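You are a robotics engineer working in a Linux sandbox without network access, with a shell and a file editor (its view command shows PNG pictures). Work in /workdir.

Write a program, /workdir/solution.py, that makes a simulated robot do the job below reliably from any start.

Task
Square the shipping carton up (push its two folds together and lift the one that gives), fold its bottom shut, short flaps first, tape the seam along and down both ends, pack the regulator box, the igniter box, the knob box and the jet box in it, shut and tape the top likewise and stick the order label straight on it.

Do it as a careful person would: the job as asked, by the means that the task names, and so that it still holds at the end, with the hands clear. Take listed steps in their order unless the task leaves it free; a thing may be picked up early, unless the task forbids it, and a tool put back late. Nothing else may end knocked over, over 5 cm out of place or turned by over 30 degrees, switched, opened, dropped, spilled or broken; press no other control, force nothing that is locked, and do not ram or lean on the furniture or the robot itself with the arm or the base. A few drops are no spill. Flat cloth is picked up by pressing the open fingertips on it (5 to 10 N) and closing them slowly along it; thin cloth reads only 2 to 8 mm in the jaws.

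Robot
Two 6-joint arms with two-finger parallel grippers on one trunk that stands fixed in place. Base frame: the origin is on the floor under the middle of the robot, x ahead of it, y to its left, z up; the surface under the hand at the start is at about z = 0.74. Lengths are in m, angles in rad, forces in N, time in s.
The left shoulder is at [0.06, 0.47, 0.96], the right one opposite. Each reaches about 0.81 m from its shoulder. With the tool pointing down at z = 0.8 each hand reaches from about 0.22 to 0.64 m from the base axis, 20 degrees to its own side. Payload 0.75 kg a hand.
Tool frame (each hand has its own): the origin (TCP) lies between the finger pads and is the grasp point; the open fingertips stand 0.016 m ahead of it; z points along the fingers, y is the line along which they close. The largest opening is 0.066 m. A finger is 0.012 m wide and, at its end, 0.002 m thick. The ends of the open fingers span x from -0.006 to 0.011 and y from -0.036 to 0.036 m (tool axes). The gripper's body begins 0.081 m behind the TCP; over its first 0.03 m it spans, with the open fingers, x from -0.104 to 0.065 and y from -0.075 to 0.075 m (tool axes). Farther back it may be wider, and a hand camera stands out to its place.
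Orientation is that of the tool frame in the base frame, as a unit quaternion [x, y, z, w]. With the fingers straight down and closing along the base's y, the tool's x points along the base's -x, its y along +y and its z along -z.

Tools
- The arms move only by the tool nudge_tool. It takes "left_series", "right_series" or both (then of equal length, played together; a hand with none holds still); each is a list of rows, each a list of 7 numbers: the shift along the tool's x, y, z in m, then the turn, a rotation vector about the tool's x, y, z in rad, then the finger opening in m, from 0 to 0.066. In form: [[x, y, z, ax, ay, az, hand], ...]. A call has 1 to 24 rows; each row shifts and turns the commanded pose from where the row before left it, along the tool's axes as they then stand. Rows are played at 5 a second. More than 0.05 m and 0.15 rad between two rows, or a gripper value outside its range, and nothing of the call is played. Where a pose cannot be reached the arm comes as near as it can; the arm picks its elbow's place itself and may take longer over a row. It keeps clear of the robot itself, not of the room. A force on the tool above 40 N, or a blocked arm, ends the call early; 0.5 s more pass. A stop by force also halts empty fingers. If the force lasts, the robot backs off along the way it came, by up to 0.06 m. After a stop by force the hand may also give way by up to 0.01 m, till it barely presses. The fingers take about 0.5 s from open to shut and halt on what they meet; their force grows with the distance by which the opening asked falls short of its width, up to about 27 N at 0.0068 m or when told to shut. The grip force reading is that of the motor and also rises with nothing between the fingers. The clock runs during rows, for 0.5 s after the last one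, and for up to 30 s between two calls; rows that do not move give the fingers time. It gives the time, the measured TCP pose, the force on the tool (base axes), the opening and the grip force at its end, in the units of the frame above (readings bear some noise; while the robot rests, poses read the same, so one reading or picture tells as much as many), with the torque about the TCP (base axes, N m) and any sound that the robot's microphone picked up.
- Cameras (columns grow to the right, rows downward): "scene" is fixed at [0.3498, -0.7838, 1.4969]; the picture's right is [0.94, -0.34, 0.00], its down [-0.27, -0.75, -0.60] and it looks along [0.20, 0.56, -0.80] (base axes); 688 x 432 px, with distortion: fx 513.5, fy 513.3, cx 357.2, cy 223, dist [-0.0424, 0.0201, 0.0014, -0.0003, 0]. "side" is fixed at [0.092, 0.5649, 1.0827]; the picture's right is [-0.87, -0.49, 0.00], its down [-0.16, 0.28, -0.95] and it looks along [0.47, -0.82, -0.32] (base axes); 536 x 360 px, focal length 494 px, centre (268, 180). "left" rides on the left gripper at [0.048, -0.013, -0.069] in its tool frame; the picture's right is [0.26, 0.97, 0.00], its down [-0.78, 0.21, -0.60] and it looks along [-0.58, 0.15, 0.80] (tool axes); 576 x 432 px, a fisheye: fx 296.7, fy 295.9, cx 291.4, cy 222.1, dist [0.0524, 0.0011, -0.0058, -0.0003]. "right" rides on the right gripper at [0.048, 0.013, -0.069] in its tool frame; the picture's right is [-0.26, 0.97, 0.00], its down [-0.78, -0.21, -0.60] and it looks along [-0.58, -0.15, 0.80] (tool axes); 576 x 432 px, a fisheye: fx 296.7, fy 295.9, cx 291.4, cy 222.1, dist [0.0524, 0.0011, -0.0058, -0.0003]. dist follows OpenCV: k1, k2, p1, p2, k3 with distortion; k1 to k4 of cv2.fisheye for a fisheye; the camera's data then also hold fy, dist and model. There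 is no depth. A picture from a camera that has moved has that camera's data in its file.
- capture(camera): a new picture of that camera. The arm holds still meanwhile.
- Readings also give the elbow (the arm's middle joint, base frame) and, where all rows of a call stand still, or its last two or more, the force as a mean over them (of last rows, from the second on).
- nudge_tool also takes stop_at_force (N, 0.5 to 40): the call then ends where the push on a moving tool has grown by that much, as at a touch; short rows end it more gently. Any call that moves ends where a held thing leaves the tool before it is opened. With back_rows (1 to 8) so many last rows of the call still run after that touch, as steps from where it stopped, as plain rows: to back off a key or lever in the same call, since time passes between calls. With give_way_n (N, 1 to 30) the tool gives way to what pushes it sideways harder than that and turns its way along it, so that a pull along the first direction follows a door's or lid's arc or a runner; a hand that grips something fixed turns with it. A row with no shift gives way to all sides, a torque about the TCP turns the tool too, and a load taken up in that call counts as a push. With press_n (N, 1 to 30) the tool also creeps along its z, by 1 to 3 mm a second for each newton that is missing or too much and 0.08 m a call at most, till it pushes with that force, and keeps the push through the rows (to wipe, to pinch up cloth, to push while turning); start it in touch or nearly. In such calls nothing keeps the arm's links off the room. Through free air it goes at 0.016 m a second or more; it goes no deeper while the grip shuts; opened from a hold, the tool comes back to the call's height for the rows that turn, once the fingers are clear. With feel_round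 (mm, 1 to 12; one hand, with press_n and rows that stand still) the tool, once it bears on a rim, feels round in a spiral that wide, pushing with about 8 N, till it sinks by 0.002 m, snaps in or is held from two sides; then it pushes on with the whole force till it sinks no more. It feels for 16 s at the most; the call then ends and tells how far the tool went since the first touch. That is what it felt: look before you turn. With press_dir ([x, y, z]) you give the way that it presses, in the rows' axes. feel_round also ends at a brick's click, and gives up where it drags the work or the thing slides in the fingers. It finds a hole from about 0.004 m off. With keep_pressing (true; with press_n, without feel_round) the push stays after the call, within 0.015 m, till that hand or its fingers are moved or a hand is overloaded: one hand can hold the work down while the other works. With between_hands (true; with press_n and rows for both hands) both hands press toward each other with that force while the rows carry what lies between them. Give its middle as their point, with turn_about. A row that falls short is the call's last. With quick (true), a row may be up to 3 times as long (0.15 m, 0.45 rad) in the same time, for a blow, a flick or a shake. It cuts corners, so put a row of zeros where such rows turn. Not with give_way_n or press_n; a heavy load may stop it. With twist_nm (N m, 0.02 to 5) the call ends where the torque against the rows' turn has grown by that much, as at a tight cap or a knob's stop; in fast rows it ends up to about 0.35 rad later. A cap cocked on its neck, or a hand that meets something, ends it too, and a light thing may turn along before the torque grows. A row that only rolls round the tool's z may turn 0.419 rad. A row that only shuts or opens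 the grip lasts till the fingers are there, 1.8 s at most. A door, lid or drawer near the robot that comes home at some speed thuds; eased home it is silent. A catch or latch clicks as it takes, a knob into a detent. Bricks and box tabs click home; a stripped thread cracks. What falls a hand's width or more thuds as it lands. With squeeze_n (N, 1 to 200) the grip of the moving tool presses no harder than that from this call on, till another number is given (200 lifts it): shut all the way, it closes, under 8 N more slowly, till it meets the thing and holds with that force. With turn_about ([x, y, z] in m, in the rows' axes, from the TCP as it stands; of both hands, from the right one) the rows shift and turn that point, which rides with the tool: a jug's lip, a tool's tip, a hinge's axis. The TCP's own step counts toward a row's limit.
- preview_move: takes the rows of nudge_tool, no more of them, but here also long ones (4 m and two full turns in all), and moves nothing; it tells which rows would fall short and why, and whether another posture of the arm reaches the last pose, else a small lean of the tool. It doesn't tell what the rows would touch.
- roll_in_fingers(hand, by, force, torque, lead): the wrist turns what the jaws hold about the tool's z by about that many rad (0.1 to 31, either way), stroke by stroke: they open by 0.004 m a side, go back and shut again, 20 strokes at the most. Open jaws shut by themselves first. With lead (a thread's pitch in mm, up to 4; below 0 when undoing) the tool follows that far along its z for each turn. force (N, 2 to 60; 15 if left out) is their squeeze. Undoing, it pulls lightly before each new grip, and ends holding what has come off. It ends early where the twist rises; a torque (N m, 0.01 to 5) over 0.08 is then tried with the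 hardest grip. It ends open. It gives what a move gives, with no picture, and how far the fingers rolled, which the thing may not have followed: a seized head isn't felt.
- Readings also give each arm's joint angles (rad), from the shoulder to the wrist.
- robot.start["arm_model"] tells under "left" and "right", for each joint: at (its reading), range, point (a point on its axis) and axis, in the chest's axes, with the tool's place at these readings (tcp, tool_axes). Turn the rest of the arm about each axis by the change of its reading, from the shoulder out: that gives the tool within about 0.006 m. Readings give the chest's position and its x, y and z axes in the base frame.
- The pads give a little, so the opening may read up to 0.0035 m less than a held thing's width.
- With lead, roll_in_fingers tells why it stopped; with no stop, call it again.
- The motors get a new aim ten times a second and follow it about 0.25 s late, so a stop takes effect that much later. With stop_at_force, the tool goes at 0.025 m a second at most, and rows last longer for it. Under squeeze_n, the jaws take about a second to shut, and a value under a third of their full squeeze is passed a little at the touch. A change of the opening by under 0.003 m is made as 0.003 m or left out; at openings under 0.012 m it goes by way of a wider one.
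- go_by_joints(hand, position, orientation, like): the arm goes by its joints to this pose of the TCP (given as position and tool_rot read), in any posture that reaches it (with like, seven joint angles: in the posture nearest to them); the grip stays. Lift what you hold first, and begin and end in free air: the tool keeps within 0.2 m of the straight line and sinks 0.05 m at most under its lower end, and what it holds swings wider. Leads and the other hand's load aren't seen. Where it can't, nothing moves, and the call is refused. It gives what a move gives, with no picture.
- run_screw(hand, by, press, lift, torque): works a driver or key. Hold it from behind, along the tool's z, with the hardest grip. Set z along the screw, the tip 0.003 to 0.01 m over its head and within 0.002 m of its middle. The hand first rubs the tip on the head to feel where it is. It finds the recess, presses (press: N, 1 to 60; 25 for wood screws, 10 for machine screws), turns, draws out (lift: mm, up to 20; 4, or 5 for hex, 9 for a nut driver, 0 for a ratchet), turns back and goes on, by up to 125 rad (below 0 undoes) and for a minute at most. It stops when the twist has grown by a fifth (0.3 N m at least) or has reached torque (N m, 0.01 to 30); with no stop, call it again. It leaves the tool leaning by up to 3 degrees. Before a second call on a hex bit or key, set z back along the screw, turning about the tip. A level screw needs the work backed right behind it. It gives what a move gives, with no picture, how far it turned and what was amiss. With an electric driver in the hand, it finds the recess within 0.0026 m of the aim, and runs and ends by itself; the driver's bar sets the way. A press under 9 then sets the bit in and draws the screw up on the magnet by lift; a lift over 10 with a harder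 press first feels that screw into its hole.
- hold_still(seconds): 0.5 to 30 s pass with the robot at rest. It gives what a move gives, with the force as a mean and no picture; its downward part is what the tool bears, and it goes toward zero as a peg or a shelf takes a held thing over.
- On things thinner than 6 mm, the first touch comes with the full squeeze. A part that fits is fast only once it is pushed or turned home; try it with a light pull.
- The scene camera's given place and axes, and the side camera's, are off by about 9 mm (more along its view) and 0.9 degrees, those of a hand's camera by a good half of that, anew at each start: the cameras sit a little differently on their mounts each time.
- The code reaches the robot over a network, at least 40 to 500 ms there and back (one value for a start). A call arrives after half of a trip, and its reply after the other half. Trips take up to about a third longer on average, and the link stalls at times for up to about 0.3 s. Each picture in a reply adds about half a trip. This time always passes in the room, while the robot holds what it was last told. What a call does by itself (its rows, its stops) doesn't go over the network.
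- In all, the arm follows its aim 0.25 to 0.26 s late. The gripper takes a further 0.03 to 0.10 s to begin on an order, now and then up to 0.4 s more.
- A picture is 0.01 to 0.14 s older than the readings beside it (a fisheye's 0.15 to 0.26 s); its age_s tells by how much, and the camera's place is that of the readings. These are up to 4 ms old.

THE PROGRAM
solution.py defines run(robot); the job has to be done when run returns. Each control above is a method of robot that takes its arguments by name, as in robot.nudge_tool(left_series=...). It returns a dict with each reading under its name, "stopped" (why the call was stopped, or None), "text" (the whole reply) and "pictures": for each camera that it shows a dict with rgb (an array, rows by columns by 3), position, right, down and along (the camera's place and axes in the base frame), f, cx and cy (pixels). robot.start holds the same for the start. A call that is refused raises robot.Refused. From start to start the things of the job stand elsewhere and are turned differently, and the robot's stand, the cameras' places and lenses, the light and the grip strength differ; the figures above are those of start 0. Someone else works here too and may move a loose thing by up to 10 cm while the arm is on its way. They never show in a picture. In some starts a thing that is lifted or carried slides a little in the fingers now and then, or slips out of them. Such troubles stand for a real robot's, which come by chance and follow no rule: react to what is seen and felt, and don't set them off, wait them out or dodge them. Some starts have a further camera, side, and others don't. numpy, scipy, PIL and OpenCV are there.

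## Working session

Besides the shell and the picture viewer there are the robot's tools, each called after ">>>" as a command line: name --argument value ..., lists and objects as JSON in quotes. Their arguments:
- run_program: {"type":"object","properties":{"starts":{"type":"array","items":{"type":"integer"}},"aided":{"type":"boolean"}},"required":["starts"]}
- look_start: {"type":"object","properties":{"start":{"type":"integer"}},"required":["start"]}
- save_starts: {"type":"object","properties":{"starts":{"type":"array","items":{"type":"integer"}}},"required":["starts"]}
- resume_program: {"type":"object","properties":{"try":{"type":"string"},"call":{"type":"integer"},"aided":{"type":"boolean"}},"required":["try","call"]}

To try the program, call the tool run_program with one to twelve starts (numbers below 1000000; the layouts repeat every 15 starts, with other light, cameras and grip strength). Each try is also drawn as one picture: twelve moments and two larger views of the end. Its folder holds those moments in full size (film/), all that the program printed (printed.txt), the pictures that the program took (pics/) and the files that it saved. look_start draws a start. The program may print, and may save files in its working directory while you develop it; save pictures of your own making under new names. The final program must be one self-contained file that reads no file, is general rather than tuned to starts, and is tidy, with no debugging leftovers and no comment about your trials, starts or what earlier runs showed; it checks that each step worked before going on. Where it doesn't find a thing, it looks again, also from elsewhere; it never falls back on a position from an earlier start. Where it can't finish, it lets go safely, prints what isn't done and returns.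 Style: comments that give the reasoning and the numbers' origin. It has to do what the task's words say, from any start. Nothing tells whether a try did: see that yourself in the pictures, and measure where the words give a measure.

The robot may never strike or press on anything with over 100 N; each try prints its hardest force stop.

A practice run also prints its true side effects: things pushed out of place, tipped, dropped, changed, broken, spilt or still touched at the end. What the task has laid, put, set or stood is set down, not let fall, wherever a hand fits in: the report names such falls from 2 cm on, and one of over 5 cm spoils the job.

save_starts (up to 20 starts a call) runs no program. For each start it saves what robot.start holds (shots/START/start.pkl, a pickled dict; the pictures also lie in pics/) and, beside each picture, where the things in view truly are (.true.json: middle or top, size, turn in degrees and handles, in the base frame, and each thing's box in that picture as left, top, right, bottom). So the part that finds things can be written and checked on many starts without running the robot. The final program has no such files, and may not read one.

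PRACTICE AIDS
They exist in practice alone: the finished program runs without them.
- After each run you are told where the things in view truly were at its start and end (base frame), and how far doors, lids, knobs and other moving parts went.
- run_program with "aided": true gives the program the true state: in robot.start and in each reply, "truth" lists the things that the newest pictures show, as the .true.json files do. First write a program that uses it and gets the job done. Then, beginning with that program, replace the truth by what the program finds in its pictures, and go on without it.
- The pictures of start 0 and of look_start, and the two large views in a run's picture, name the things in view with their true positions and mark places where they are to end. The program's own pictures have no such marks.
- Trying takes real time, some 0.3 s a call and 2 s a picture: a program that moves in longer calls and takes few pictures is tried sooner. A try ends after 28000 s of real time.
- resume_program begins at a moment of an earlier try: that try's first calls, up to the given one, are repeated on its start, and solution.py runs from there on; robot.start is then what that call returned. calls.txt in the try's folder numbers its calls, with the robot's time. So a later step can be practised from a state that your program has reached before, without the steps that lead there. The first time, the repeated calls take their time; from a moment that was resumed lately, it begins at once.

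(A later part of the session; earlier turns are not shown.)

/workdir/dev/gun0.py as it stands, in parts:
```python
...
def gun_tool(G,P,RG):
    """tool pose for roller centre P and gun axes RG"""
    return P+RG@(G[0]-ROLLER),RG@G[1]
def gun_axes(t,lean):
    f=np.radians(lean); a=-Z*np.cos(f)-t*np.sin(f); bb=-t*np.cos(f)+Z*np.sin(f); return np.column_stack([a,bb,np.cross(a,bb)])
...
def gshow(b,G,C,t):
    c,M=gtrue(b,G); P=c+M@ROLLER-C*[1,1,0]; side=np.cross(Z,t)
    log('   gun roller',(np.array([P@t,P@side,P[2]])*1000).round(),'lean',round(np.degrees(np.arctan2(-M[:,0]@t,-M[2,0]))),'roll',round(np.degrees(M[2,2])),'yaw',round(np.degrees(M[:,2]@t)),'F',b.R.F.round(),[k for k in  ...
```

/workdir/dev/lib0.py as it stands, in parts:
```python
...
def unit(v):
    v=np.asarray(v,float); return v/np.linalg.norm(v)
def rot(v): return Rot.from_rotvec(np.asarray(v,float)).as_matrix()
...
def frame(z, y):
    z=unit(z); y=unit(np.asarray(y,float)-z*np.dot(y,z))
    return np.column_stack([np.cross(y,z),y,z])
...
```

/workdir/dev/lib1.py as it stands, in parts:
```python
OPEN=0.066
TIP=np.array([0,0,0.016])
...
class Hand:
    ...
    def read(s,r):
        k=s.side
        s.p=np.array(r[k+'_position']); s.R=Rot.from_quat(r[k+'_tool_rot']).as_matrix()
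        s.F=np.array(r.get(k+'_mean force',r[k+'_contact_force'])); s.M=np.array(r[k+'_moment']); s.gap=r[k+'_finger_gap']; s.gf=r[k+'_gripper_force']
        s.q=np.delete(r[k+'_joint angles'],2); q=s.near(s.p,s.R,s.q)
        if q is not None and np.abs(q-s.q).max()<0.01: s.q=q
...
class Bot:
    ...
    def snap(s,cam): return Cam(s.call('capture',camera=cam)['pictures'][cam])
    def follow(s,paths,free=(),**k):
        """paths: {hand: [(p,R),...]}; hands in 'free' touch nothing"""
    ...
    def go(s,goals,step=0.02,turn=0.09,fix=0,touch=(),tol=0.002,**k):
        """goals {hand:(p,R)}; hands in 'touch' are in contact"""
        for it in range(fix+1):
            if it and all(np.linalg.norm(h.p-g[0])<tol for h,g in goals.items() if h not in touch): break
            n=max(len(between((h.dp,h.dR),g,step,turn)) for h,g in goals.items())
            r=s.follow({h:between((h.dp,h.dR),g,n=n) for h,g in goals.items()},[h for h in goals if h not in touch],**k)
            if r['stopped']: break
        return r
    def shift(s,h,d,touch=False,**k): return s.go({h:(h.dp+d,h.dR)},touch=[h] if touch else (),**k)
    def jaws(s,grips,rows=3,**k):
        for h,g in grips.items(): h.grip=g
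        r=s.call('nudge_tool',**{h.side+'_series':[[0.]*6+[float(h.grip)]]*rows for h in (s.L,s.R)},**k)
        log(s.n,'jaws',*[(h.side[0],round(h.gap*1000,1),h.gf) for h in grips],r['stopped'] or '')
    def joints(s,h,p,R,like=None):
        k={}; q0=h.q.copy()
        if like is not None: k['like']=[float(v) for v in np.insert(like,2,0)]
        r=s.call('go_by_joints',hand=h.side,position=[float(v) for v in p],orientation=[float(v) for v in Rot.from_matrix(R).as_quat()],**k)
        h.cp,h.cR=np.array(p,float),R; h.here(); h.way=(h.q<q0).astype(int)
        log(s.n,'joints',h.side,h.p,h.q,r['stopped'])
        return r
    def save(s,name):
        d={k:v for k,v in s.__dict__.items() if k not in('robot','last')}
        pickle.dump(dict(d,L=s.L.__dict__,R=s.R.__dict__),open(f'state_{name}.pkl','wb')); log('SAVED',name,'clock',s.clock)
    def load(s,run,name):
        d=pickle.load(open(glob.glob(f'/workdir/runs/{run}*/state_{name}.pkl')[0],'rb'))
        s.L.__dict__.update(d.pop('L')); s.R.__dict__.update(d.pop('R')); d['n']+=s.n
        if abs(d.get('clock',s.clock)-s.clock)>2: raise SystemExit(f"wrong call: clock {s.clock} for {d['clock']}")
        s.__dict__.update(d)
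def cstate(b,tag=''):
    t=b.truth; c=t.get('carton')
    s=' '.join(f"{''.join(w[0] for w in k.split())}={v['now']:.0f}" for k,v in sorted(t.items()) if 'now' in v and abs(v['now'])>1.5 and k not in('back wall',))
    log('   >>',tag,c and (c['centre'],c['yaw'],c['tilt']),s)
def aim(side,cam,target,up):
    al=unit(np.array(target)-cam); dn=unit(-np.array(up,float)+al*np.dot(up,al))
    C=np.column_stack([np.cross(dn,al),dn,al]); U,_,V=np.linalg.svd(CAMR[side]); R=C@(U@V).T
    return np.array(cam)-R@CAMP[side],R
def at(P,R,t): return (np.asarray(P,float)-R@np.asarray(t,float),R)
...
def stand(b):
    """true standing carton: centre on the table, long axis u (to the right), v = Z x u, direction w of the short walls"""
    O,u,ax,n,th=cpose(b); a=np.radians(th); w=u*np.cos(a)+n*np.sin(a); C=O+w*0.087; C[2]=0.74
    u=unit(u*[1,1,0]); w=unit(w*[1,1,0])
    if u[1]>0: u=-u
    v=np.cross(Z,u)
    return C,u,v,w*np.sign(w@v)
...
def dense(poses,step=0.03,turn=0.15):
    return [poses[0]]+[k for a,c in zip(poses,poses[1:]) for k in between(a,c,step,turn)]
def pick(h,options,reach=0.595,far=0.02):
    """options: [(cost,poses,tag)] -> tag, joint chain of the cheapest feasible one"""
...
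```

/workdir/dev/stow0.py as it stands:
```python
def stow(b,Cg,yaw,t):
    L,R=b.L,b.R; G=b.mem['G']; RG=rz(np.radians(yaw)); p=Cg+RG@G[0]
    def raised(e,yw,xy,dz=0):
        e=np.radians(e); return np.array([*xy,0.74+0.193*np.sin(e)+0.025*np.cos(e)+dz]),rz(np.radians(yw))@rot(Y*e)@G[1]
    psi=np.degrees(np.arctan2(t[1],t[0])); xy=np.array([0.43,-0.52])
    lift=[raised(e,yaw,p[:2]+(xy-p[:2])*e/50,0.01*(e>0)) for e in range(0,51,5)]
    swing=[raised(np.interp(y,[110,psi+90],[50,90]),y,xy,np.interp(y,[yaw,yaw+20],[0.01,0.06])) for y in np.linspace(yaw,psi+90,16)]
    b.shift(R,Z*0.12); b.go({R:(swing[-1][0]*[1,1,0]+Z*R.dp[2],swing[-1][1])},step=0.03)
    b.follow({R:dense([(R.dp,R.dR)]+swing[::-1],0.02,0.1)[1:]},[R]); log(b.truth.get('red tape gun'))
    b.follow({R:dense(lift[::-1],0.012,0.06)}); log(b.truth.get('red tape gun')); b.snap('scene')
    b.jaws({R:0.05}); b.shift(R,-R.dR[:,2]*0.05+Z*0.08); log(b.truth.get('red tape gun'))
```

View /tmp/m.png

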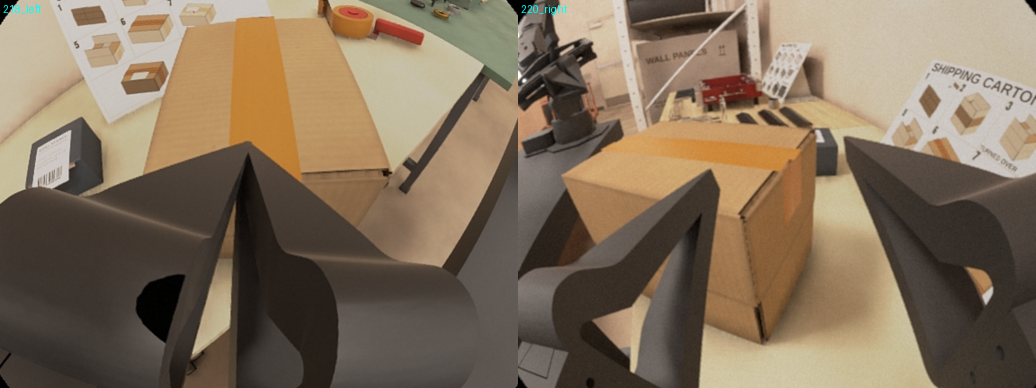

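```bash
cd /workdir/dev; cat > e29.py <<'E'
def stroke(b,C,t,zt):
    L,R=b.L,b.R; G=b.mem['G']; v=-np.cross(Z,t); O=C*[1,1,0]+Z*zt
    def path(*pts): return dense([(R.dp,R.dR)]+[gun_tool(G,O+t*s+Z*z,gun_axes(t,f)) for s,z,f in pts],0.006,0.05)[1:]
    def mv(*pts): b.follow({R:path(*pts)}); gshow(b,G,C,t); cstate(b,pts[-1])
    b.shift(L,-Z*0.008,touch=True)
    mv((-0.15,-0.055,-20),(-0.117,-0.055,-20)); mv((-0.117,0.0,-20)); mv((-0.118,0.018,-16),(-0.119,0.018,-8)); mv((-0.119,-0.006,-8)); mv((-0.07,-0.007,0))
    b.shift(L,Z*0.06); L.grip=0
    def side(dz,e=0.0): 
        d=unit(t*np.cos(0.9)+v*np.sin(0.9)); be=np.radians(50); return at(C*[1,1,0]+v*0.062+t*e+Z*(zt+dz),frame(-Z*np.cos(be)-d*np.sin(be),np.cross(Z,d)*np.sign(L.R[:,1]@np.cross(Z,d))),TIP)
    b.go({L:side(0.02)},fix=1); b.go({L:side(-0.024)},touch=[L],step=0.006)
    mv((0.02,-0.009,15),(0.11,-0.014,48)); mv((0.134,-0.012,50)); mv((0.143,-0.008,52),(0.143,0,52)); mv((0.119,0,52)); mv((0.119,-0.05,52))
    mv((0.145,-0.057,45)); mv((0.17,-0.06,20))
    b.shift(L,Z*0.1+v*0.05)
def peek(b,h,cam,tg):
    p,Rr=aim(h.side,np.array(cam),tg,Z); b.jaws({h:OPEN})
    _,ch=pick(h,[(0,[(p,Rr)],0)],reach=0.603); b.joints(h,p,Rr,like=ch[0]); b.snap(h.side)
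def flip(b,C,t):
    L,R=b.L,b.R; L.grip=R.grip=0.056; S={L:1,R:-1}; v=-np.cross(Z,t); C=C*[1,1,0]+Z*0.852; M=np.array([0.43,-0.06,0.96]); B=np.array([0.43,-0.08,0.821]); ax=unit(t*0.124+v*0.089)
    def pose(h,Cc,rho,gam,out,k):
        Q=rot(ax*np.radians(rho)); n=-S[h]*unit(t+v); g=np.radians(gam)
        P=Cc+Q@(S[h]*(t*0.124+v*0.089)-n*out)
        return at(P,Q@frame(n*np.cos(g)-Z*np.sin(g),k*np.cross(n,Z)),[0,0,0.016-0.028/np.cos(g)])
    q=-0.011; g=25
    def path(h,k,w):
        key=[(C+Z*0.1,0,g,0.06),(C,0,g,0.03),(C,0,g,q),(C+Z*0.04,0,g,q),(M,0,0,q),(M,w*90,0,q),(M,w*180,0,q),(B+Z*0.04,w*180,-g,q),(B-Z*0.003,w*180,-g,q),(B,w*180,-g,0.03),(B+Z*0.05,w*180,-g,0.08)]
        return [[pose(h,*[np.asarray(x)+(np.asarray(y)-x)*s for x,y in zip(a,c)],k) for s in np.linspace(0,1,n+1)] for a,c,n in zip(key,key[1:],(5,8,5,10,15,15,12,8,4,4))]
    for w in(1,-1):
        try: ch={h:pick(h,[(0,sum(path(h,k,w),[]),k) for k in(1,-1) if pose(h,C,0,0,0,k)[1][2,0]>0]) for h in S}; break
        except SystemExit: pass
    P={h:path(h,ch[h][0],w) for h in S}
    for h in S: p,Rr=P[h][0][0]; b.joints(h,p+Z*0.03,Rr,like=ch[h][1][0])
    b.go({h:P[h][0][0] for h in S}); b.go({h:P[h][0][-1] for h in S},fix=1); cstate(b)
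    for i in range(1,10):
        b.follow({h:P[h][i][1:] for h in S},S if i>7 else ()); cstate(b,i)
        if i==2 and b.truth['carton']['centre'][2]<0.895: b.snap('left'); return
        if i in(2,4,5,7,9): b.snap('scene')
def run(robot):
    b=Bot(robot); b.load('040','b'); L,R=b.L,b.R
    C,u,v,w=stand(b); t=-u
    stroke(b,C,t,0.929); b.save('a'); stow(b,np.array([0.61,-0.595,0.769]),18,t)
    peek(b,L,C+t*0.25+Z*0.34,C+t*0.12+Z*0.16); peek(b,R,C-t*0.2-v*0.2+Z*0.3,C-t*0.12+Z*0.16); b.save('b')
    C,u,v,w=stand(b); flip(b,C,-u); b.save('c')
E
./mk lib0.py cam0.py lib1.py gun0.py stow0.py e29.py
```

```text
(no output)
```

>>> resume_program --try "040_start8" --call 139 --aided true

```text
start 8: the program ran to its end; ended at 394 s after 54 calls; force stops 0; side effects: none; picture: runs/047_start8/film.png
truly, at the start (base frame, m): shipping carton middle [0.439, -0.166, 0.742], turned -84.0 degrees; regulator box middle [0.401, 0.112, 0.759], turned -75.0 degrees; shipping carton inside top [0.395, -0.171, 0.828], turned -84.0 degrees; igniter box middle [0.501, 0.209, 0.755], turned 177.0 degrees; knob box middle [0.501, 0.091, 0.759], turned -97.0 degrees; jet box middle [0.434, 0.291, 0.753], turned -87.0 degrees; order label middle [0.668, 0.168, 0.815], turned -108.0 degrees; shipping carton left wall middle [0.436, -0.132, 0.749], turned to 2.0 degrees (shut 90.0, open 0.0); shipping carton left bottom flap middle [0.346, -0.14, 0.749], turned to 0.0 degrees (shut 90.0, open 0.0); shipping carton front bottom flap middle [0.346, -0.176, 0.742], turned to 0.0 degrees (shut 90.0, open 0.0); shipping carton left top flap middle [0.525, -0.123, 0.749], turned to 0.0 degrees (shut 90.0, open 0.0); shipping carton back wall middle [0.456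, -0.336, 0.752], turned to 178.0 degrees (shut 90.0, open 0.0); shipping carton front top flap middle [0.532, -0.157, 0.742], turned to 0.0 degrees (shut 90.0, open 0.0); shipping carton back bottom flap middle [0.363, -0.345, 0.752], turned to 0.0 degrees (shut 90.0, open 0.0); shipping carton right wall middle [0.459, -0.371, 0.745], turned to 2.0 degrees (shut 90.0, open 0.0); shipping carton right bottom flap middle [0.37, -0.379, 0.745], turned to -0.0 degrees (shut 90.0, open 0.0)
truly, at the end (base frame, m): shipping carton middle [0.516, -0.115, 0.792], turned -116.0 degrees; regulator box middle [0.395, 0.129, 0.759], turned -79.0 degrees; igniter box middle [0.501, 0.209, 0.755], turned 177.0 degrees; knob box middle [0.501, 0.091, 0.759], turned -97.0 degrees; jet box middle [0.434, 0.291, 0.753], turned -87.0 degrees; order label middle [0.668, 0.168, 0.815], turned -108.0 degrees; shipping carton right top flap middle [0.383, -0.189, 0.882], turned to 0.4 degrees (shut 90.0, open 0.0); shipping carton left top flap middle [0.49, 0.029, 0.882], turned to 1.0 degrees (shut 90.0, open 0.0); shipping carton right wall middle [0.382, -0.189, 0.792], turned to 87.7 degrees (shut 90.0, open 0.0); shipping carton back top flap middle [0.356, -0.044, 0.886], turned to -0.7 degrees (shut 90.0, open 0.0); shipping carton left wall middle [0.49, 0.03, 0.792], turned to 87.7 degrees (shut 90.0, open 0.0); shipping carton front top flap middle [0.515, -0.115, 0.886], turned to 0.9 degrees (shut 90.0, open 0.0); shipping carton back wall middle [0.357, -0.044, 0.792], turned to 92.3 degrees (shut 90.0, open 0.0); shipping carton left bottom flap middle [0.472, -0.01, 0.746], turned to 89.9 degrees (shut 90.0, open 0.0); shipping carton front bottom flap middle [0.477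, -0.096, 0.742], turned to 90.0 degrees (shut 90.0, open 0.0); shipping carton back bottom flap middle [0.396, -0.064, 0.742], turned to 90.1 degrees (shut 90.0, open 0.0)
truly, parts that move: shipping carton left wall turns from 90 (shut) to 0 (open) degrees: 2 at the start, 2 to 87.7 on the way, 87.7 at the end; shipping carton left bottom flap turns from 90 (shut) to 0 (open) degrees: 0 at the start, 0 to 90 on the way, 89.9 at the end; shipping carton front bottom flap turns from 90 (shut) to 0 (open) degrees: 0 at the start, 0 to 90.3 on the way, 90 at the end; shipping carton left top flap turns from 90 (shut) to 0 (open) degrees: 0 at the start, 0 to 1.1 on the way, 1 at the end; shipping carton back wall turns from 90 (shut) to 0 (open) degrees: 178 at the start, 92.3 to 178 on the way, 92.3 at the end; shipping carton front top flap turns from 90 (shut) to 0 (open) degrees: 0 at the start, 0 to 0.9 on the way, 0.9 at the end; shipping carton back bottom flap turns from 90 (shut) to 0 (open) degrees: 0 at the start, 0 to 90.3 on the way, 90.1 at the end; shipping carton right wall turns from 90 (shut) to 0 (open) degrees: 2 at the start, 2 to 87.7 on the way, 87.7 at the end
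```

```bash
cd /workdir; dev/lg 'gun roller|SAVED|pick|snap' 90 | sed 's/F \[.*\] \[\] / /'; dev/lg '.' 150 | sed -n '/SAVED b/,$p' | sed 's/bbf.*lbf=..//'; dev/pm 4 0.65
```

```text
 gun roller [-133 -2 874] lean -18 roll -1 yaw 1  []
 gun roller [-133 -1 928] lean -17 roll -1 yaw 1  []
 gun roller [-119 -4 951] lean -8 roll -1 yaw 0  []
 gun roller [-116 -9 941] lean -9 roll -2 yaw 1  ['heard: rip']
 gun roller [-68 -4 941] lean 0 roll -1 yaw 0  ['heard: rip, rip']
 gun roller [107 -5 939] lean 51 roll -1 yaw 1  ['heard: rip, rip']
 gun roller [144 -1 922] lean 49 roll -1 yaw 2  []
 gun roller [151 1 936] lean 51 roll -1 yaw 2  []
 gun roller [133 -1 932] lean 51 roll -1 yaw 2  []
 gun roller [136 0 882] lean 50 roll -1 yaw 2  ['heard: rip']
 gun roller [155 -1 874] lean 44 roll 0 yaw 2  []
 gun roller [180 1 874] lean 18 roll 1 yaw 2  []
SAVED a 047_start8 call 159
133 r [0.436 -0.522 1.166] miss [6 -2 -5] [1 1 0] F [-5 5 -7] g 21.7 heard: snap
pick left 0 [1.3 0.1 2.2 -2 0.6 -1.1] [1.3 0.1 2.2 -2 0.6 -1.1]
pick right 0 [-0.1 0.4 2.1 1.8 1.5 0.4] [-0.1 0.4 2.1 1.8 1.5 0.4]
SAVED b 047_start8 call 173
pick left 1 [0.5 0.3 2 -1.5 -0.9 -2.2] [0.6 0.4 2.3 -0.7 -0.8 0.3]
pick right 1 [0 0.5 1.7 -2 -1.4 -2.2] [0 0.8 1.4 -2.1 -1.6 0.9]
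SAVED c 047_start8 call 192
SAVED b 047_start8 call 173
pick left 1 [0.5 0.3 2 -1.5 -0.9 -2.2] [0.6 0.4 2.3 -0.7 -0.8 0.3]
pick right 1 [0 0.5 1.7 -2 -1.4 -2.2] [0 0.8 1.4 -2.1 -1.6 0.9]
147 joints left [0.3936 0.1083 0.9686] [0.5191 0.2402 1.9755 -1.6401 -0.8415 -2.0346] None
148 joints right [0.4745 -0.2816 0.9703] [0.0194 0.4077 1.7115 -1.9818 -1.3972 -2.0775] None
149 l [0.394 0.109 0.936] miss [-3 2 -10] [1 1 0] F [1 0 2] g 55.9
149 r [0.474 -0.282 0.936] miss [-3 0 -9] [0 1 0] F [1 -1 3] g 55.9
150 l [0.401 0.077 0.847] miss [2 -1 1] [0 0 0] F [-3 3 3] g 55.9
150 r [0.477 -0.251 0.847] miss [2 1 1] [0 0 0] F [-5 -1 2] g 55.9
151 l [0.399 0.078 0.845] miss [-1 0 -1] [0 0 0] F [2 0 3] g 55.9
151 r [0.476 -0.251 0.846] miss [2 1 0] [0 0 0] F [6 0 -5] g 55.9
 >> ([0.378, -0.151, 0.876], -40.0, 90) lbf=90 lw=88 rbf=90 rw=88
152 l [0.41 0.043 0.845] miss [7 6 -1] [0 0 1] F [-9 17 7] g 56.2
152 r [0.486 -0.228 0.847] miss [14 -17 1] [-1 0 -3] F [1 -15 2] g 57.0
 >> 1 ([0.393, -0.158, 0.876], -37.0, 90) lbf=90 lw=88 rbf=90 rw=88
153 l [0.4 0.04 0.879] miss [-2 4 -7] [1 0 -1] F [1 6 -5] g 56.6
153 r [0.482 -0.226 0.885] miss [10 -15 -1] [-1 0 -3] F [12 -8 -4] g 57.8
 >> 2 ([0.388, -0.161, 0.913], -34.0, 90) lbf=90 lw=88 rbf=90 rw=88
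155 l [0.393 0.066 0.958] miss [-3 1 -2] [0 0 -1] F [0 4 -4] g 56.6
155 r [0.475 -0.198 0.961] miss [11 -12 1] [0 0 -3] F [4 -7 2] g 57.0
 >> 3 ([0.381, -0.134, 0.999], -35.0, 90) lbf=90 lw=88 rbf=90 rw=88
156 l [0.405 0.071 0.969] miss [6 5 6] [-1 0 1] F [2 5 -2] g 56.6
156 r [0.466 -0.196 0.951] miss [5 -10 -5] [-1 0 -1] F [-3 -8 -2] g 57.0
 >> 4 ([0.488, -0.106, 1.025], -79.0, 136) lbf=90 lw=88 rbf=90 rw=88
158 l [0.412 0.075 0.957] miss [9 8 -3] [0 0 1] F [2 8 -5] g 56.6
158 r [0.462 -0.197 0.959] miss [4 -10 -1] [-1 0 -1] F [-6 -11 1] g 56.6
 >> 5 ([0.51, -0.096, 0.914], -119.0, 85)  lw=88 rbf=90 rw=88
160 l [0.415 0.056 0.85] miss [12 10 -4] [0 1 2] F [-3 13 1] g 56.6
160 r [0.459 -0.217 0.851] miss [2 -11 -4] [-1 0 0] F [1 -9 2] g 56.6
 >> 6 ([0.513, -0.118, 0.803], -120.0, 88)  lw=88 rbf=90 rw=88
161 l [0.418 0.054 0.816] miss [15 8 4] [0 0 2] F [-3 15 9] g 55.5
161 r [0.464 -0.217 0.814] miss [7 -12 2] [0 -1 -1] F [-7 -14 7] g 57.0
 >> 7 ([0.519, -0.118, 0.792], -118.0, 90) fbf=90 lbf=90 lw=88 rbf=90 rw=88
163 l [0.388 0.083 0.814] miss [0 0 -1] [0 0 0] F [3 -5 -4] g 57.0
163 r [0.473 -0.244 0.816] miss [0 0 1] [0 0 0] F [-7 0 3] g 56.2
 >> 8 ([0.516, -0.115, 0.792], -116.0, 90) fbf=90 lbf=90 lw=88 rbf=90 rw=88
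164 l [0.367 0.129 0.866] miss [-1 0 1] [0 0 0] F [4 -3 -6] g 57.0
164 r [0.492 -0.29 0.864] miss [-1 0 -1] [0 0 0] F [-1 0 -3] g 56.2
 >> 9 ([0.516, -0.115, 0.792], -116.0, 90) fbf=90 lbf=90 lw=88 rbf=90 rw=88
SAVED c 047_start8 call 192
(1788, 560)
```

View /tmp/m.png

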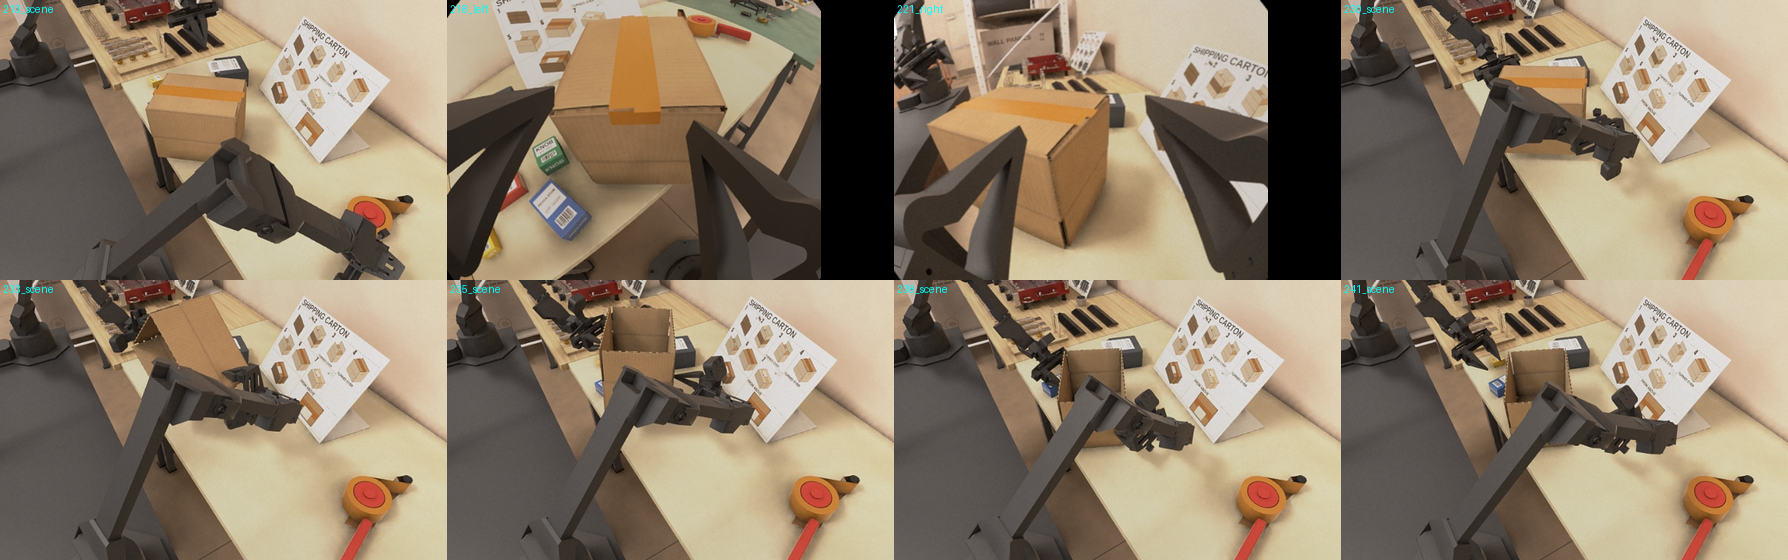

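```bash
cd /workdir/dev; python3 - <<'E'
s=open('e29.py').read()
a=s.index("    b.shift(L,-Z*0.008"); c=s.index("def peek")
s=s[:a]+'''    b.shift(L,-Z*0.012,touch=True)
    mv((-0.15,-0.055,-20),(-0.104,-0.055,-20)); mv((-0.104,-0.008,-20)); mv((-0.114,0.006,-20),(-0.118,0.018,-16),(-0.119,0.018,-8),(-0.119,-0.006,-8),(-0.07,-0.007,0))
    b.shift(L,Z*0.065); L.grip=0
    def side(dz,e=0.062): 
        d=unit(t*np.cos(1.1)+v*np.sin(1.1)); be=np.radians(45); return at(C*[1,1,0]+v*e+Z*(zt+dz),frame(-Z*np.cos(be)-d*np.sin(be),np.cross(Z,d)*np.sign(L.R[:,1]@np.cross(Z,d))),TIP)
    b.go({L:side(0.02)},fix=1); b.go({L:side(-0.026)},touch=[L],step=0.006)
    mv((0.02,-0.009,15),(0.11,-0.014,48)); b.go({L:side(-0.028,0.012)},touch=[L],step=0.01); mv((0.134,-0.012,50),(0.141,-0.01,52),(0.106,-0.008,52)); mv((0.106,-0.05,52)); b.snap('left')
    mv((0.14,-0.057,45),(0.15,-0.057,20)); mv((0.16,-0.057,8)); mv((0.2,-0.057,8)); mv((0.24,-0.057,8))
    b.shift(L,Z*0.1+v*0.05)
'''+s[c:]
s=s.replace("; flip(b,C,-u); b.save('c')","")
open('e30.py','w').write(s)
E
./mk lib0.py cam0.py lib1.py gun0.py stow0.py e30.py
```

```text
(no output)
```

>>> resume_program --try "040_start8" --call 139 --aided true

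```text
start 8: the program ran to its end; ended at 361 s after 35 calls; force stops 0; side effects: none; picture: runs/048_start8/film.png
truly, at the start (base frame, m): shipping carton middle [0.439, -0.166, 0.742], turned -84.0 degrees; regulator box middle [0.401, 0.112, 0.759], turned -75.0 degrees; shipping carton inside top [0.395, -0.171, 0.828], turned -84.0 degrees; igniter box middle [0.501, 0.209, 0.755], turned 177.0 degrees; knob box middle [0.501, 0.091, 0.759], turned -97.0 degrees; jet box middle [0.434, 0.291, 0.753], turned -87.0 degrees; order label middle [0.668, 0.168, 0.815], turned -108.0 degrees; shipping carton left wall middle [0.436, -0.132, 0.749], turned to 2.0 degrees (shut 90.0, open 0.0); shipping carton left bottom flap middle [0.346, -0.14, 0.749], turned to 0.0 degrees (shut 90.0, open 0.0); shipping carton front bottom flap middle [0.346, -0.176, 0.742], turned to 0.0 degrees (shut 90.0, open 0.0); shipping carton left top flap middle [0.525, -0.123, 0.749], turned to 0.0 degrees (shut 90.0, open 0.0); shipping carton back wall middle [0.456, -0.336, 0.752], turned to 178.0 degrees (shut 90.0, open 0.0); shipping carton front top flap middle [0.532, -0.157, 0.742], turned to 0.0 degrees (shut 90.0, open 0.0); shipping carton back bottom flap middle [0.363, -0.345, 0.752], turned to 0.0 degrees (shut 90.0, open 0.0); shipping carton right wall middle [0.459, -0.371, 0.745], turned to 2.0 degrees (shut 90.0, open 0.0); shipping carton right bottom flap middle [0.37, -0.379, 0.745], turned to -0.0 degrees (shut 90.0, open 0.0)
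truly, at the end (base frame, m): shipping carton middle [0.345, -0.141, 0.876], turned -36.0 degrees; regulator box middle [0.391, 0.137, 0.759], turned -83.0 degrees; shipping carton inside top [0.397, -0.071, 0.921], turned -36.0 degrees; igniter box middle [0.501, 0.209, 0.755], turned 177.0 degrees; knob box middle [0.501, 0.091, 0.759], turned -97.0 degrees; jet box middle [0.434, 0.291, 0.753], turned -87.0 degrees; order label middle [0.668, 0.168, 0.815], turned -108.0 degrees; shipping carton left bottom flap middle [0.335, -0.028, 0.923], turned to 90.0 degrees (shut 90.0, open 0.0); shipping carton left wall middle [0.301, -0.001, 0.876], turned to 87.7 degrees (shut 90.0, open 0.0); shipping carton back bottom flap middle [0.428, -0.039, 0.927], turned to 90.3 degrees (shut 90.0, open 0.0); shipping carton front bottom flap middle [0.371, -0.106, 0.927], turned to 90.2 degrees (shut 90.0, open 0.0); shipping carton right wall middle [0.498, -0.145, 0.876], turned to 87.7 degrees (shut 90.0, open 0.0); shipping carton right bottom flap middle [0.464, -0.118, 0.923], turned to 90.0 degrees (shut 90.0, open 0.0); shipping carton back wall middle [0.453, -0.005, 0.876], turned to 92.3 degrees (shut 90.0, open 0.0); shipping carton left top flap middle [0.302, -0.001, 0.787], turned to 1.3 degrees (shut 90.0, open 0.0); shipping carton right top flap middle [0.497, -0.145, 0.787], turned to 0.4 degrees (shut 90.0, open 0.0)
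truly, parts that move: shipping carton left wall turns from 90 (shut) to 0 (open) degrees: 2 at the start, 2 to 87.7 on the way, 87.7 at the end; shipping carton left bottom flap turns from 90 (shut) to 0 (open) degrees: 0 at the start, 0 to 90 on the way, 90 at the end; shipping carton front bottom flap turns from 90 (shut) to 0 (open) degrees: 0 at the start, 0 to 90.3 on the way, 90.2 at the end; shipping carton left top flap turns from 90 (shut) to 0 (open) degrees: 0 at the start, 0 to 1.3 on the way, 1.3 at the end; shipping carton back wall turns from 90 (shut) to 0 (open) degrees: 178 at the start, 92.3 to 178 on the way, 92.3 at the end; shipping carton front top flap turns from 90 (shut) to 0 (open) degrees: 0 at the start, 0 to 0 on the way, 0 at the end; shipping carton back bottom flap turns from 90 (shut) to 0 (open) degrees: 0 at the start, 0 to 90.3 on the way, 90.3 at the end; shipping carton right wall turns from 90 (shut) to 0 (open) degrees: 2 at the start, 2 to 87.7 on the way, 87.7 at the end
```

```bash
cd /workdir; dev/lg '.' 120 | sed '/SAVED a/q' | sed 's/bbf.*//; s/ F \[.*\] \[\] / /'; dev/pm 3 0.8 'left|right'
```

```text
112 l [0.465 -0.113 0.945] miss [2 -5 33] [-4 -2 0] F [4 -8 18] g 65.4
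113 r [0.599 -0.224 1.038] miss [6 -12 3] [-2 -3 0] F [13 -3 -4] g 22.0
 gun roller [-134 0 869] lean -14 roll -1 yaw 1 []
 >> (-0.104, -0.055, -20) ([0.379, -0.15, 0.876], -40.0, 90) 
114 r [0.599 -0.222 1.082] miss [6 -10 0] [-2 -3 0] F [5 -3 -9] g 22.4 heard: rip, rip
 gun roller [-133 1 913] lean -14 roll -1 yaw 0 ['heard: rip, rip']
 >> (-0.104, -0.008, -20) ([0.379, -0.15, 0.876], -40.0, 90) 
116 r [0.518 -0.149 1.122] miss [-2 1 16] [1 -1 -1] F [6 3 2] g 21.7 heard: rip
 gun roller [-68 -7 942] lean 0 roll -2 yaw 1 ['heard: rip']
 >> (-0.07, -0.007, 0) ([0.379, -0.15, 0.876], -40.0, 90) 
117 l [0.462 -0.106 0.973] miss [-1 1 -3] [0 0 0] F [0 0 -4] g 65.7
118 l [0.482 -0.028 0.96] miss [1 0 0] [0 0 0] F [-11 8 -1] g 0.0
119 l [0.483 -0.034 0.944] miss [2 -6 29] [-3 -1 0] F [-8 5 14] g 0.0
122 r [0.272 0.067 1.075] miss [1 4 11] [-1 -3 0] F [0 -6 0] g 22.0 heard: rip, rip
 gun roller [107 -7 939] lean 51 roll -1 yaw 0 ['heard: rip, rip']
 >> (0.11, -0.014, 48) ([0.379, -0.15, 0.876], -40.0, 90) 
123 l [0.45 -0.072 0.943] miss [1 -6 31] [-3 -1 0] F [-4 6 14] g 0.0
124 r [0.256 0.076 1.058] miss [-11 9 -4] [2 0 0] F [-4 13 -5] g 22.4 heard: rip
 gun roller [137 -3 913] lean 46 roll -2 yaw 1 ['heard: rip']
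 >> (0.106, -0.008, 52) ([0.379, -0.15, 0.876], -40.0, 90) 
125 r [0.259 0.075 1.019] miss [-8 8 0] [2 0 0] F [-4 4 -1] g 22.4 heard: rip
 gun roller [137 -4 873] lean 46 roll -2 yaw 2 ['heard: rip']
 >> (0.106, -0.05, 52) ([0.379, -0.15, 0.876], -40.0, 90) 
127 r [0.299 0.042 1.054] miss [-5 6 -2] [0 0 0] F [-1 7 -6] g 22.4
 gun roller [173 -3 874] lean 16 roll 0 yaw 0 []
 >> (0.15, -0.057, 20) ([0.379, -0.15, 0.876], -40.0, 90) 
128 r [0.324 0.021 1.061] miss [-3 5 2] [0 -1 0] F [2 8 -4] g 22.4
 gun roller [177 -1 880] lean 5 roll 1 yaw 1 []
 >> (0.16, -0.057, 8) ([0.379, -0.15, 0.876], -40.0, 90) 
129 r [0.295 0.046 1.06] miss [-1 4 1] [0 -1 -1] F [-1 -7 -6] g 22.0
 gun roller [217 -1 880] lean 4 roll 1 yaw 1 []
 >> (0.2, -0.057, 8) ([0.379, -0.15, 0.876], -40.0, 90) 
130 r [0.264 0.072 1.059] miss [-2 4 0] [0 -1 0] F [-1 -8 -6] g 22.0 heard: snap
 gun roller [256 0 880] lean 5 roll 1 yaw 1 ['heard: snap']
 >> (0.24, -0.057, 8) ([0.379, -0.15, 0.876], -40.0, 90) 
UNREACHABLE left [0.4811 -0.0281 1.0123]
131 l [0.475 -0.036 1.004] miss [-6 -8 -9] [-1 -1 0] F [-1 0 2] g 0.0 left hand out of reach, approached as far as the a
SAVED a 048_start8 call 159
(1380, 345)
```

View /tmp/m.png

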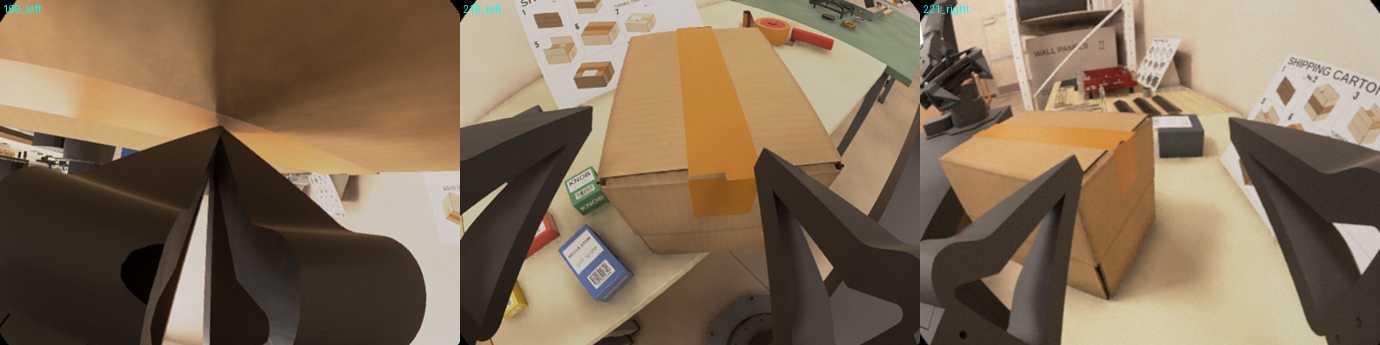

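```bash
cd /workdir; dev/lg '.' 120 | sed -n '/SAVED a/,$p' | sed 's/bbf.*//; s/ F \[.*\] \[\] / /'
```

```text
SAVED a 048_start8 call 159
132 r [0.261 0.076 1.176] miss [-3 3 -4] [-1 0 0] F [-2 -10 -8] g 22.0
133 r [0.435 -0.524 1.165] miss [5 -4 -10] [2 1 0] F [-5 4 -7] g 22.0
136 r [0.432 -0.518 0.906] miss [2 2 -8] [1 1 0] F [0 0 1] g 22.0
{'name': 'red tape gun', 'centre': [0.456, -0.492, 0.874], 'size': [0.307, 0.125, 0.058], 'yaw': 18.0, 'tilt': 52, 'foot
137 r [0.575 -0.622 0.768] miss [1 2 3] [0 0 1] F [-6 3 1] g 22.0
{'name': 'red tape gun', 'centre': [0.611, -0.592, 0.771], 'size': [0.307, 0.125, 0.058], 'yaw': 19.0, 'tilt': 1, 'foot_
139 jaws ('r', 49.8, 0.1)
140 r [0.549 -0.633 0.889] miss [0 -1 2] [1 0 0] F [1 0 -4] g 49.8
{'name': 'red tape gun', 'centre': [0.611, -0.592, 0.769], 'size': [0.307, 0.125, 0.058], 'yaw': 19.0, 'tilt': 0, 'foot_
141 jaws ('l', 66.1, 0.1)
pick left 0 [1.3 0.1 2.2 -2 0.6 -1.1] [1.3 0.1 2.2 -2 0.6 -1.1]
142 joints left [0.2881 0.0426 0.9964] [1.3045 0.0902 2.1717 -1.9907 0.6309 -1.1102] None
144 jaws ('r', 65.7, 0.1)
pick right 0 [-0.1 0.4 2.1 1.8 1.5 0.4] [-0.1 0.4 2.1 1.8 1.5 0.4]
145 joints right [0.4841 -0.3006 0.9861] [-0.0544 0.4098 2.0598 1.814 1.4413 0.4043] None
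SAVED b 048_start8 call 173
```

```bash
cd /workdir/dev; cat e16.py e19.py; echo ----; cat e3.py e3b.py e6.py
```

```text
def run(robot):
    b=Bot(robot); b.load('026','a'); L,R=b.L,b.R
    b.shift(R,Z*0.015); b.go({R:(R.dp+[-0.005,0.08,0],rot(X*0.04)@R.dR)}); b.shift(R,-Z*0.022,step=0.005); b.jaws({R:0.03}); b.go({R:(R.dp-R.dR[:,2]*0.07,R.dR)}); cstate(b)
    C,u,v,w=stand(b); zh=0.876+0.047; g=L.grip=R.grip=0.04; S={L:-1,R:1}; sg={}
    def pose(h,f,r=0.066,tau=30,out=0.002,e=0.01,k=None):
        s=S[h]; f=np.radians(f); t=np.radians(tau); k=k or sg[h]
        P=C*[1,1,0]+Z*zh+u*s*0.117+v*s*e+r*(Z*np.cos(f)-s*u*np.sin(f))+out*(s*u*np.cos(f)+Z*np.sin(f))
        return at(P,frame(-u*s*np.sin(t)-Z*np.cos(t),u*s*k),[0,k*g/2,0.016])
    for h in(L,R):
        c=[(ch,k) for k in(1,-1) if pose(h,0,k=k)[1][:,0]@v<0 for ch in chain(h.side,[pose(h,f,k=k) for f in range(0,131,10)])]
        ch,sg[h]=min(c,key=lambda k:np.abs(k[0][0]-h.q).sum()); log(ch[0],ch[-1]); p,Rr=pose(h,0,out=0.012)
        b.joints(h,p+Z*0.08,Rr,like=ch[0])
    b.go({h:pose(h,0,out=0.012) for h in S},fix=1); cstate(b); b.mem['st']=(C,u,v,w); b.save('a')
    def fold(f0,f1):
        b.follow({h:[pose(h,f,r=np.interp(f,[90,120],[0.066,0.04]),tau=np.interp(f,[80,125],[30,15])) for f in np.linspace(f0,f1,int(abs(f1-f0)/4)+2)] for h in S}); cstate(b,f1)
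    for f0,f1 in((-8,10),(10,20),(20,35),(35,50),(50,70),(70,90)): fold(f0,f1)
    b.snap('scene'); b.snap('left'); b.snap('right'); b.save('b')
    for f0,f1 in((90,70),(70,50),(50,30),(30,90),(90,110),(110,135)): fold(f0,f1)
    b.snap('scene'); b.snap('left'); b.snap('right'); b.save('c')
    for f0,f1 in((135,100),(100,80),(80,45),(45,135),(135,45),(45,135),(135,45)): fold(f0,f1)
    b.save('d')
def over(b):
    L,R=b.L,b.R
    b.go({h:(h.dp+Z*0.05,h.dR) for h in(L,R)})
    C,u,v,w=stand(b); zh=0.875+0.047; S={L:-1,R:1}; sg={h:np.sign(h.R[:,1]@u*S[h]) for h in S}
    def pose(h,g,d,tau=5,out=0.008,e=0.015):
        s=S[h]; t=np.radians(tau); k=sg[h]
        P=C*[1,1,0]+Z*(zh-d)+u*s*(0.124+out)-v*e
        return at(P,frame(-u*s*np.sin(t)-Z*np.cos(t),u*s*k),[0,k*g/2,0.016])
    def to(g,d,**k):
        L.grip=R.grip=g; b.go({h:pose(h,g,d) for h in S},**k); cstate(b,(g,d,L.gap,R.gap))
    to(0.064,-0.04,fix=1)
    for d in(0,0.02,0.035): to(0.064,d,touch=[L,R],step=0.006)
    for g in(0.045,0.034,0.026,0.02,0.014): to(g,0.035,touch=[L,R],step=0.002)
    b.snap('scene'); b.snap('left'); b.snap('right')
    to(0.064,0.035,touch=[L,R],step=0.004); to(0.064,-0.05,step=0.01); b.save('a')
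def longs(b):
    L,R=b.L,b.R
    b.go({h:(h.dp+Z*0.05,h.dR) for h in(L,R)})
    C,u,v,w=stand(b); zh=0.874+0.051; g=L.grip=R.grip=0.04; S={L:-1,R:1}; sg={}
    def pose(h,f,r=0.062,tau=10,beta=45,out=0.002,e=0.03,k=None):
        s=S[h]; f=np.radians(f); t=np.radians(tau); be=np.radians(beta); k=k or sg[h]
        P=C*[1,1,0]+Z*zh+v*s*0.087+u*s*e+r*(Z*np.cos(f)-s*v*np.sin(f))+out*(s*v*np.cos(f)+Z*np.sin(f))
        return at(P,frame(-v*s*np.sin(t)-(Z*np.cos(be)+u*s*np.sin(be))*np.cos(t),v*s*k),[0,k*g/2,0.016])
    for h in(L,R):
        c=[(ch,k) for k in(1,-1) if pose(h,0,k=k)[1][2,0]<0 for ch in chain(h.side,[pose(h,f,k=k) for f in range(0,91,10)])]
        ch,sg[h]=min(c,key=lambda k:np.abs(k[0][0]-h.q).sum()); log(ch[0],ch[-1]); p,Rr=pose(h,0,out=0.012)
        b.joints(h,p+Z*0.06,Rr,like=ch[0])
    b.go({h:pose(h,0,out=0.012) for h in S},fix=1); cstate(b); b.mem['st']=(C,u,v,w); b.save('a2')
    def fold(f0,f1):
        b.follow({h:[pose(h,f) for f in np.linspace(f0,f1,int(abs(f1-f0)/4)+2)] for h in S}); cstate(b,f1)
    for f0,f1 in((-8,5),(5,10),(10,20),(20,30),(30,40),(40,50),(50,70),(70,90)):
        fold(f0,f1)
        if f1==20 and b.truth['front bottom flap']['now']<12: return
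    b.snap('scene'); b.snap('left'); b.snap('right'); b.save('b')
    for f0,f1 in((90,100),): fold(f0,f1)
    b.save('c')
def run(robot):
    b=Bot(robot); b.load('033','d'); over(b); longs(b)
----
def run(robot):
    b=Bot(robot); L,R=b.L,b.R
    c=b.truth['carton']; a=np.radians(c['yaw']); u=np.array([np.cos(a),np.sin(a),0]); v=np.cross(Z,u); O=np.array([*c['centre'][:2],0.74])
    b.mem.update(u=u,v=v,O=O)
    def RL(t): t=np.radians(t); return frame(-Z*np.cos(t)+u*np.sin(t),-u)
    def RR(t): t=np.radians(t); return frame(-Z*np.cos(t)-u*np.sin(t),-u)
    PL=O-u*0.14; PR=O+u*0.305
    gl=lambda P,t,g=0.066:at(P,RL(t),[0,g/2+0.001,0.016])
    gr=lambda P,t,g=0.0:at(P,RR(t),[0,-g/2,0.016])
    R.grip=0
    b.go({L:gl(PL+Z*0.12,30),R:gr(PR+Z*0.12,5)},step=0.03)
    b.go({L:gl(PL+Z*0.012,30),R:gr(PR+Z*0.012,5)},fix=1)
    b.go({L:gl(PL-Z*0.003,30),R:gr(PR+Z*0.002,5)},touch=[L,R],step=0.004)
    b.save('a')
    for i in range(12):
        b.go({L:(L.dp+u*0.004,L.dR),R:(R.dp-u*0.005,R.dR)},touch=[L,R]); cstate(b)
        if i==4: b.snap('left'); b.snap('right')
        if b.last['stopped']: break
    b.snap('left'); b.snap('right')
def run(robot):
    b=Bot(robot); b.load('011','a'); L,R=b.L,b.R; u=b.mem['u']
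    def RL(t): t=np.radians(t); return frame(-Z*np.cos(t)+u*np.sin(t),-u)
    b.go({L:(L.dp+u*0.016,L.dR),R:(R.dp-u*0.015,R.dR)},touch=[L,R],step=0.004)
    b.go({R:(R.dp-u*0.03,R.dR)},touch=[R],step=0.004)
    P0=R.p.copy(); PL=L.dp+L.dR@[0,0.034,0.016]
    def arc(t,sq):
        t=np.radians(t); return (P0+0.17*(u*(np.cos(t)-1)+Z*(np.sin(t)-np.sin(np.radians(2))))-u*sq,R.dR)
    b.follow({R:[arc(t,0.028-0.001*max(0,t-8)) for t in np.arange(3,25,1.0)]}); cstate(b)
    for g,t in ((0.055,33),(0.044,36),(0.033,40),(0.022,44),(0.011,48),(0.0,52)):
        L.grip=g; b.go({L:at(PL,RL(t),[0,g/2+0.001,0.016])},touch=[L],step=0.003)
    cstate(b); b.save('b')
    for t0 in (25,45,65,80):
        b.follow({R:[arc(t,0.008) for t in np.arange(t0,t0+(20 if t0<60 else 15)+0.1,2.0)]}); cstate(b)
    b.snap('scene'); b.snap('side'); b.save('c')
    b.follow({R:[arc(t,0.0) for t in np.arange(95,50,-3.0)]}); cstate(b)
    b.shift(R,u*0.03+Z*0.03); cstate(b)
    b.call('hold_still',seconds=10); cstate(b); b.snap('scene');
def run(robot):
    b=Bot(robot); b.load('013','c'); L,R=b.L,b.R; u=b.mem['u']
    def arcp(t): t=np.radians(t); return 0.17*(u*np.cos(t)+Z*np.sin(t))
    P=R.dp-arcp(95); cur=[95]
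    def to(t1,off=0.0,st=1.0):
        b.follow({R:[(P+u*off+arcp(t),R.dR) for t in np.linspace(cur[0],t1,int(abs(t1-cur[0])/st)+2)]}); cur[0]=t1
    for n in (0,0,0,0,1,4,10,20):
        to(28,0.008,2); log('>> rest',wall(b)); 
        to(95,0.002,3); log('>> held',wall(b),n*30)
        for i in range(n): b.call('hold_still',seconds=30)
    to(28,0.008,2); log('>> rest',wall(b)); 
```

```bash
cd /workdir/dev; cat > /tmp/a.py <<'E'
import sys; sys.path.insert(0,'/workdir/dev')
from L import *
for n in range(15):
    T={}
    for f in glob.glob(f'/workdir/shots/{n}/pics/*.true.json'):
        d=json.load(open(f)); 
        for t in (d if isinstance(d,list) else d['things']): T[t['name']]=t
    s=lambda k:(f"({T[k]['centre'][0]:.2f},{T[k]['centre'][1]:.2f},{T[k]['yaw']:.0f})" if k in T else '-')
    print(n,*[s(k) for k in('shipping carton','regulator box','igniter box','knob box','jet box','order label')],sorted(k for k in T if not re.search('shipping carton|box$|label',k))[:5] if n<2 else '')
E
python3 /tmp/a.py
```

```text
0 (0.57,-0.26,-93) (0.44,0.03,161) (0.35,0.10,-6) (0.57,-0.07,-98) (0.45,0.19,140) (0.54,0.07,-92) []
1 (0.40,-0.05,-91) (0.36,0.28,-21) (0.48,0.33,178) (0.43,0.17,69) (0.33,0.14,31) (0.57,0.30,-99) []
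2 - (0.33,0.07,77) (0.39,0.16,3) (0.50,-0.02,-141) (0.48,0.20,-156) (0.57,0.09,-90) 
3 (0.45,-0.13,-90) (0.31,0.10,-164) (0.40,0.24,-28) (0.46,0.04,141) (0.52,0.25,-146) (0.57,0.14,-90) 
4 (0.50,-0.13,-90) (0.42,0.06,41) (0.35,0.22,-17) (0.53,0.15,177) (0.51,0.26,31) (0.62,0.14,-90) 
5 (0.45,-0.18,-90) (0.42,0.03,-42) (0.35,0.16,-135) (0.55,-0.02,-32) (0.49,0.13,-14) (0.57,0.09,-90) 
6 (0.43,-0.14,-68) (0.44,0.26,-101) (0.35,0.10,65) (0.45,0.07,-110) (0.34,0.27,-14) (0.60,0.10,-96) 
7 (0.45,-0.08,-90) (0.34,0.14,29) (0.35,0.30,-43) (0.54,0.08,-76) (0.48,0.19,-76) (0.57,0.19,-90) 
8 (0.44,-0.17,-84) (0.40,0.11,-75) (0.50,0.21,177) (0.50,0.09,-97) (0.43,0.29,-87) (0.67,0.17,-108) 
9 (0.45,-0.13,-90) (0.35,0.04,-180) (0.53,0.03,-83) (0.38,0.23,145) (0.47,0.18,-9) (0.57,0.14,-90) 
10 (0.45,-0.14,-92) (0.37,0.10,-36) (0.41,0.29,-32) (0.47,0.05,136) (0.56,0.07,86) (0.54,0.23,-107) 
11 (0.42,-0.26,-84) (0.40,-0.04,137) (0.47,0.12,-91) (0.50,-0.05,96) (0.34,0.12,-176) (0.57,0.04,-90) 
12 (0.38,-0.10,-81) (0.38,0.08,-101) (0.41,0.28,-82) (0.55,0.03,5) (0.41,0.19,-116) (0.57,0.13,-88) 
13 (0.50,-0.25,-107) (0.40,-0.04,-92) (0.38,0.08,89) (0.46,0.20,114) (0.56,0.18,103) (0.57,0.04,-98) 
14 (0.43,-0.14,-71) (0.36,0.22,67) (0.32,0.10,166) (0.45,0.05,-161) (0.47,0.16,-37) (0.58,0.14,-98) 
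```

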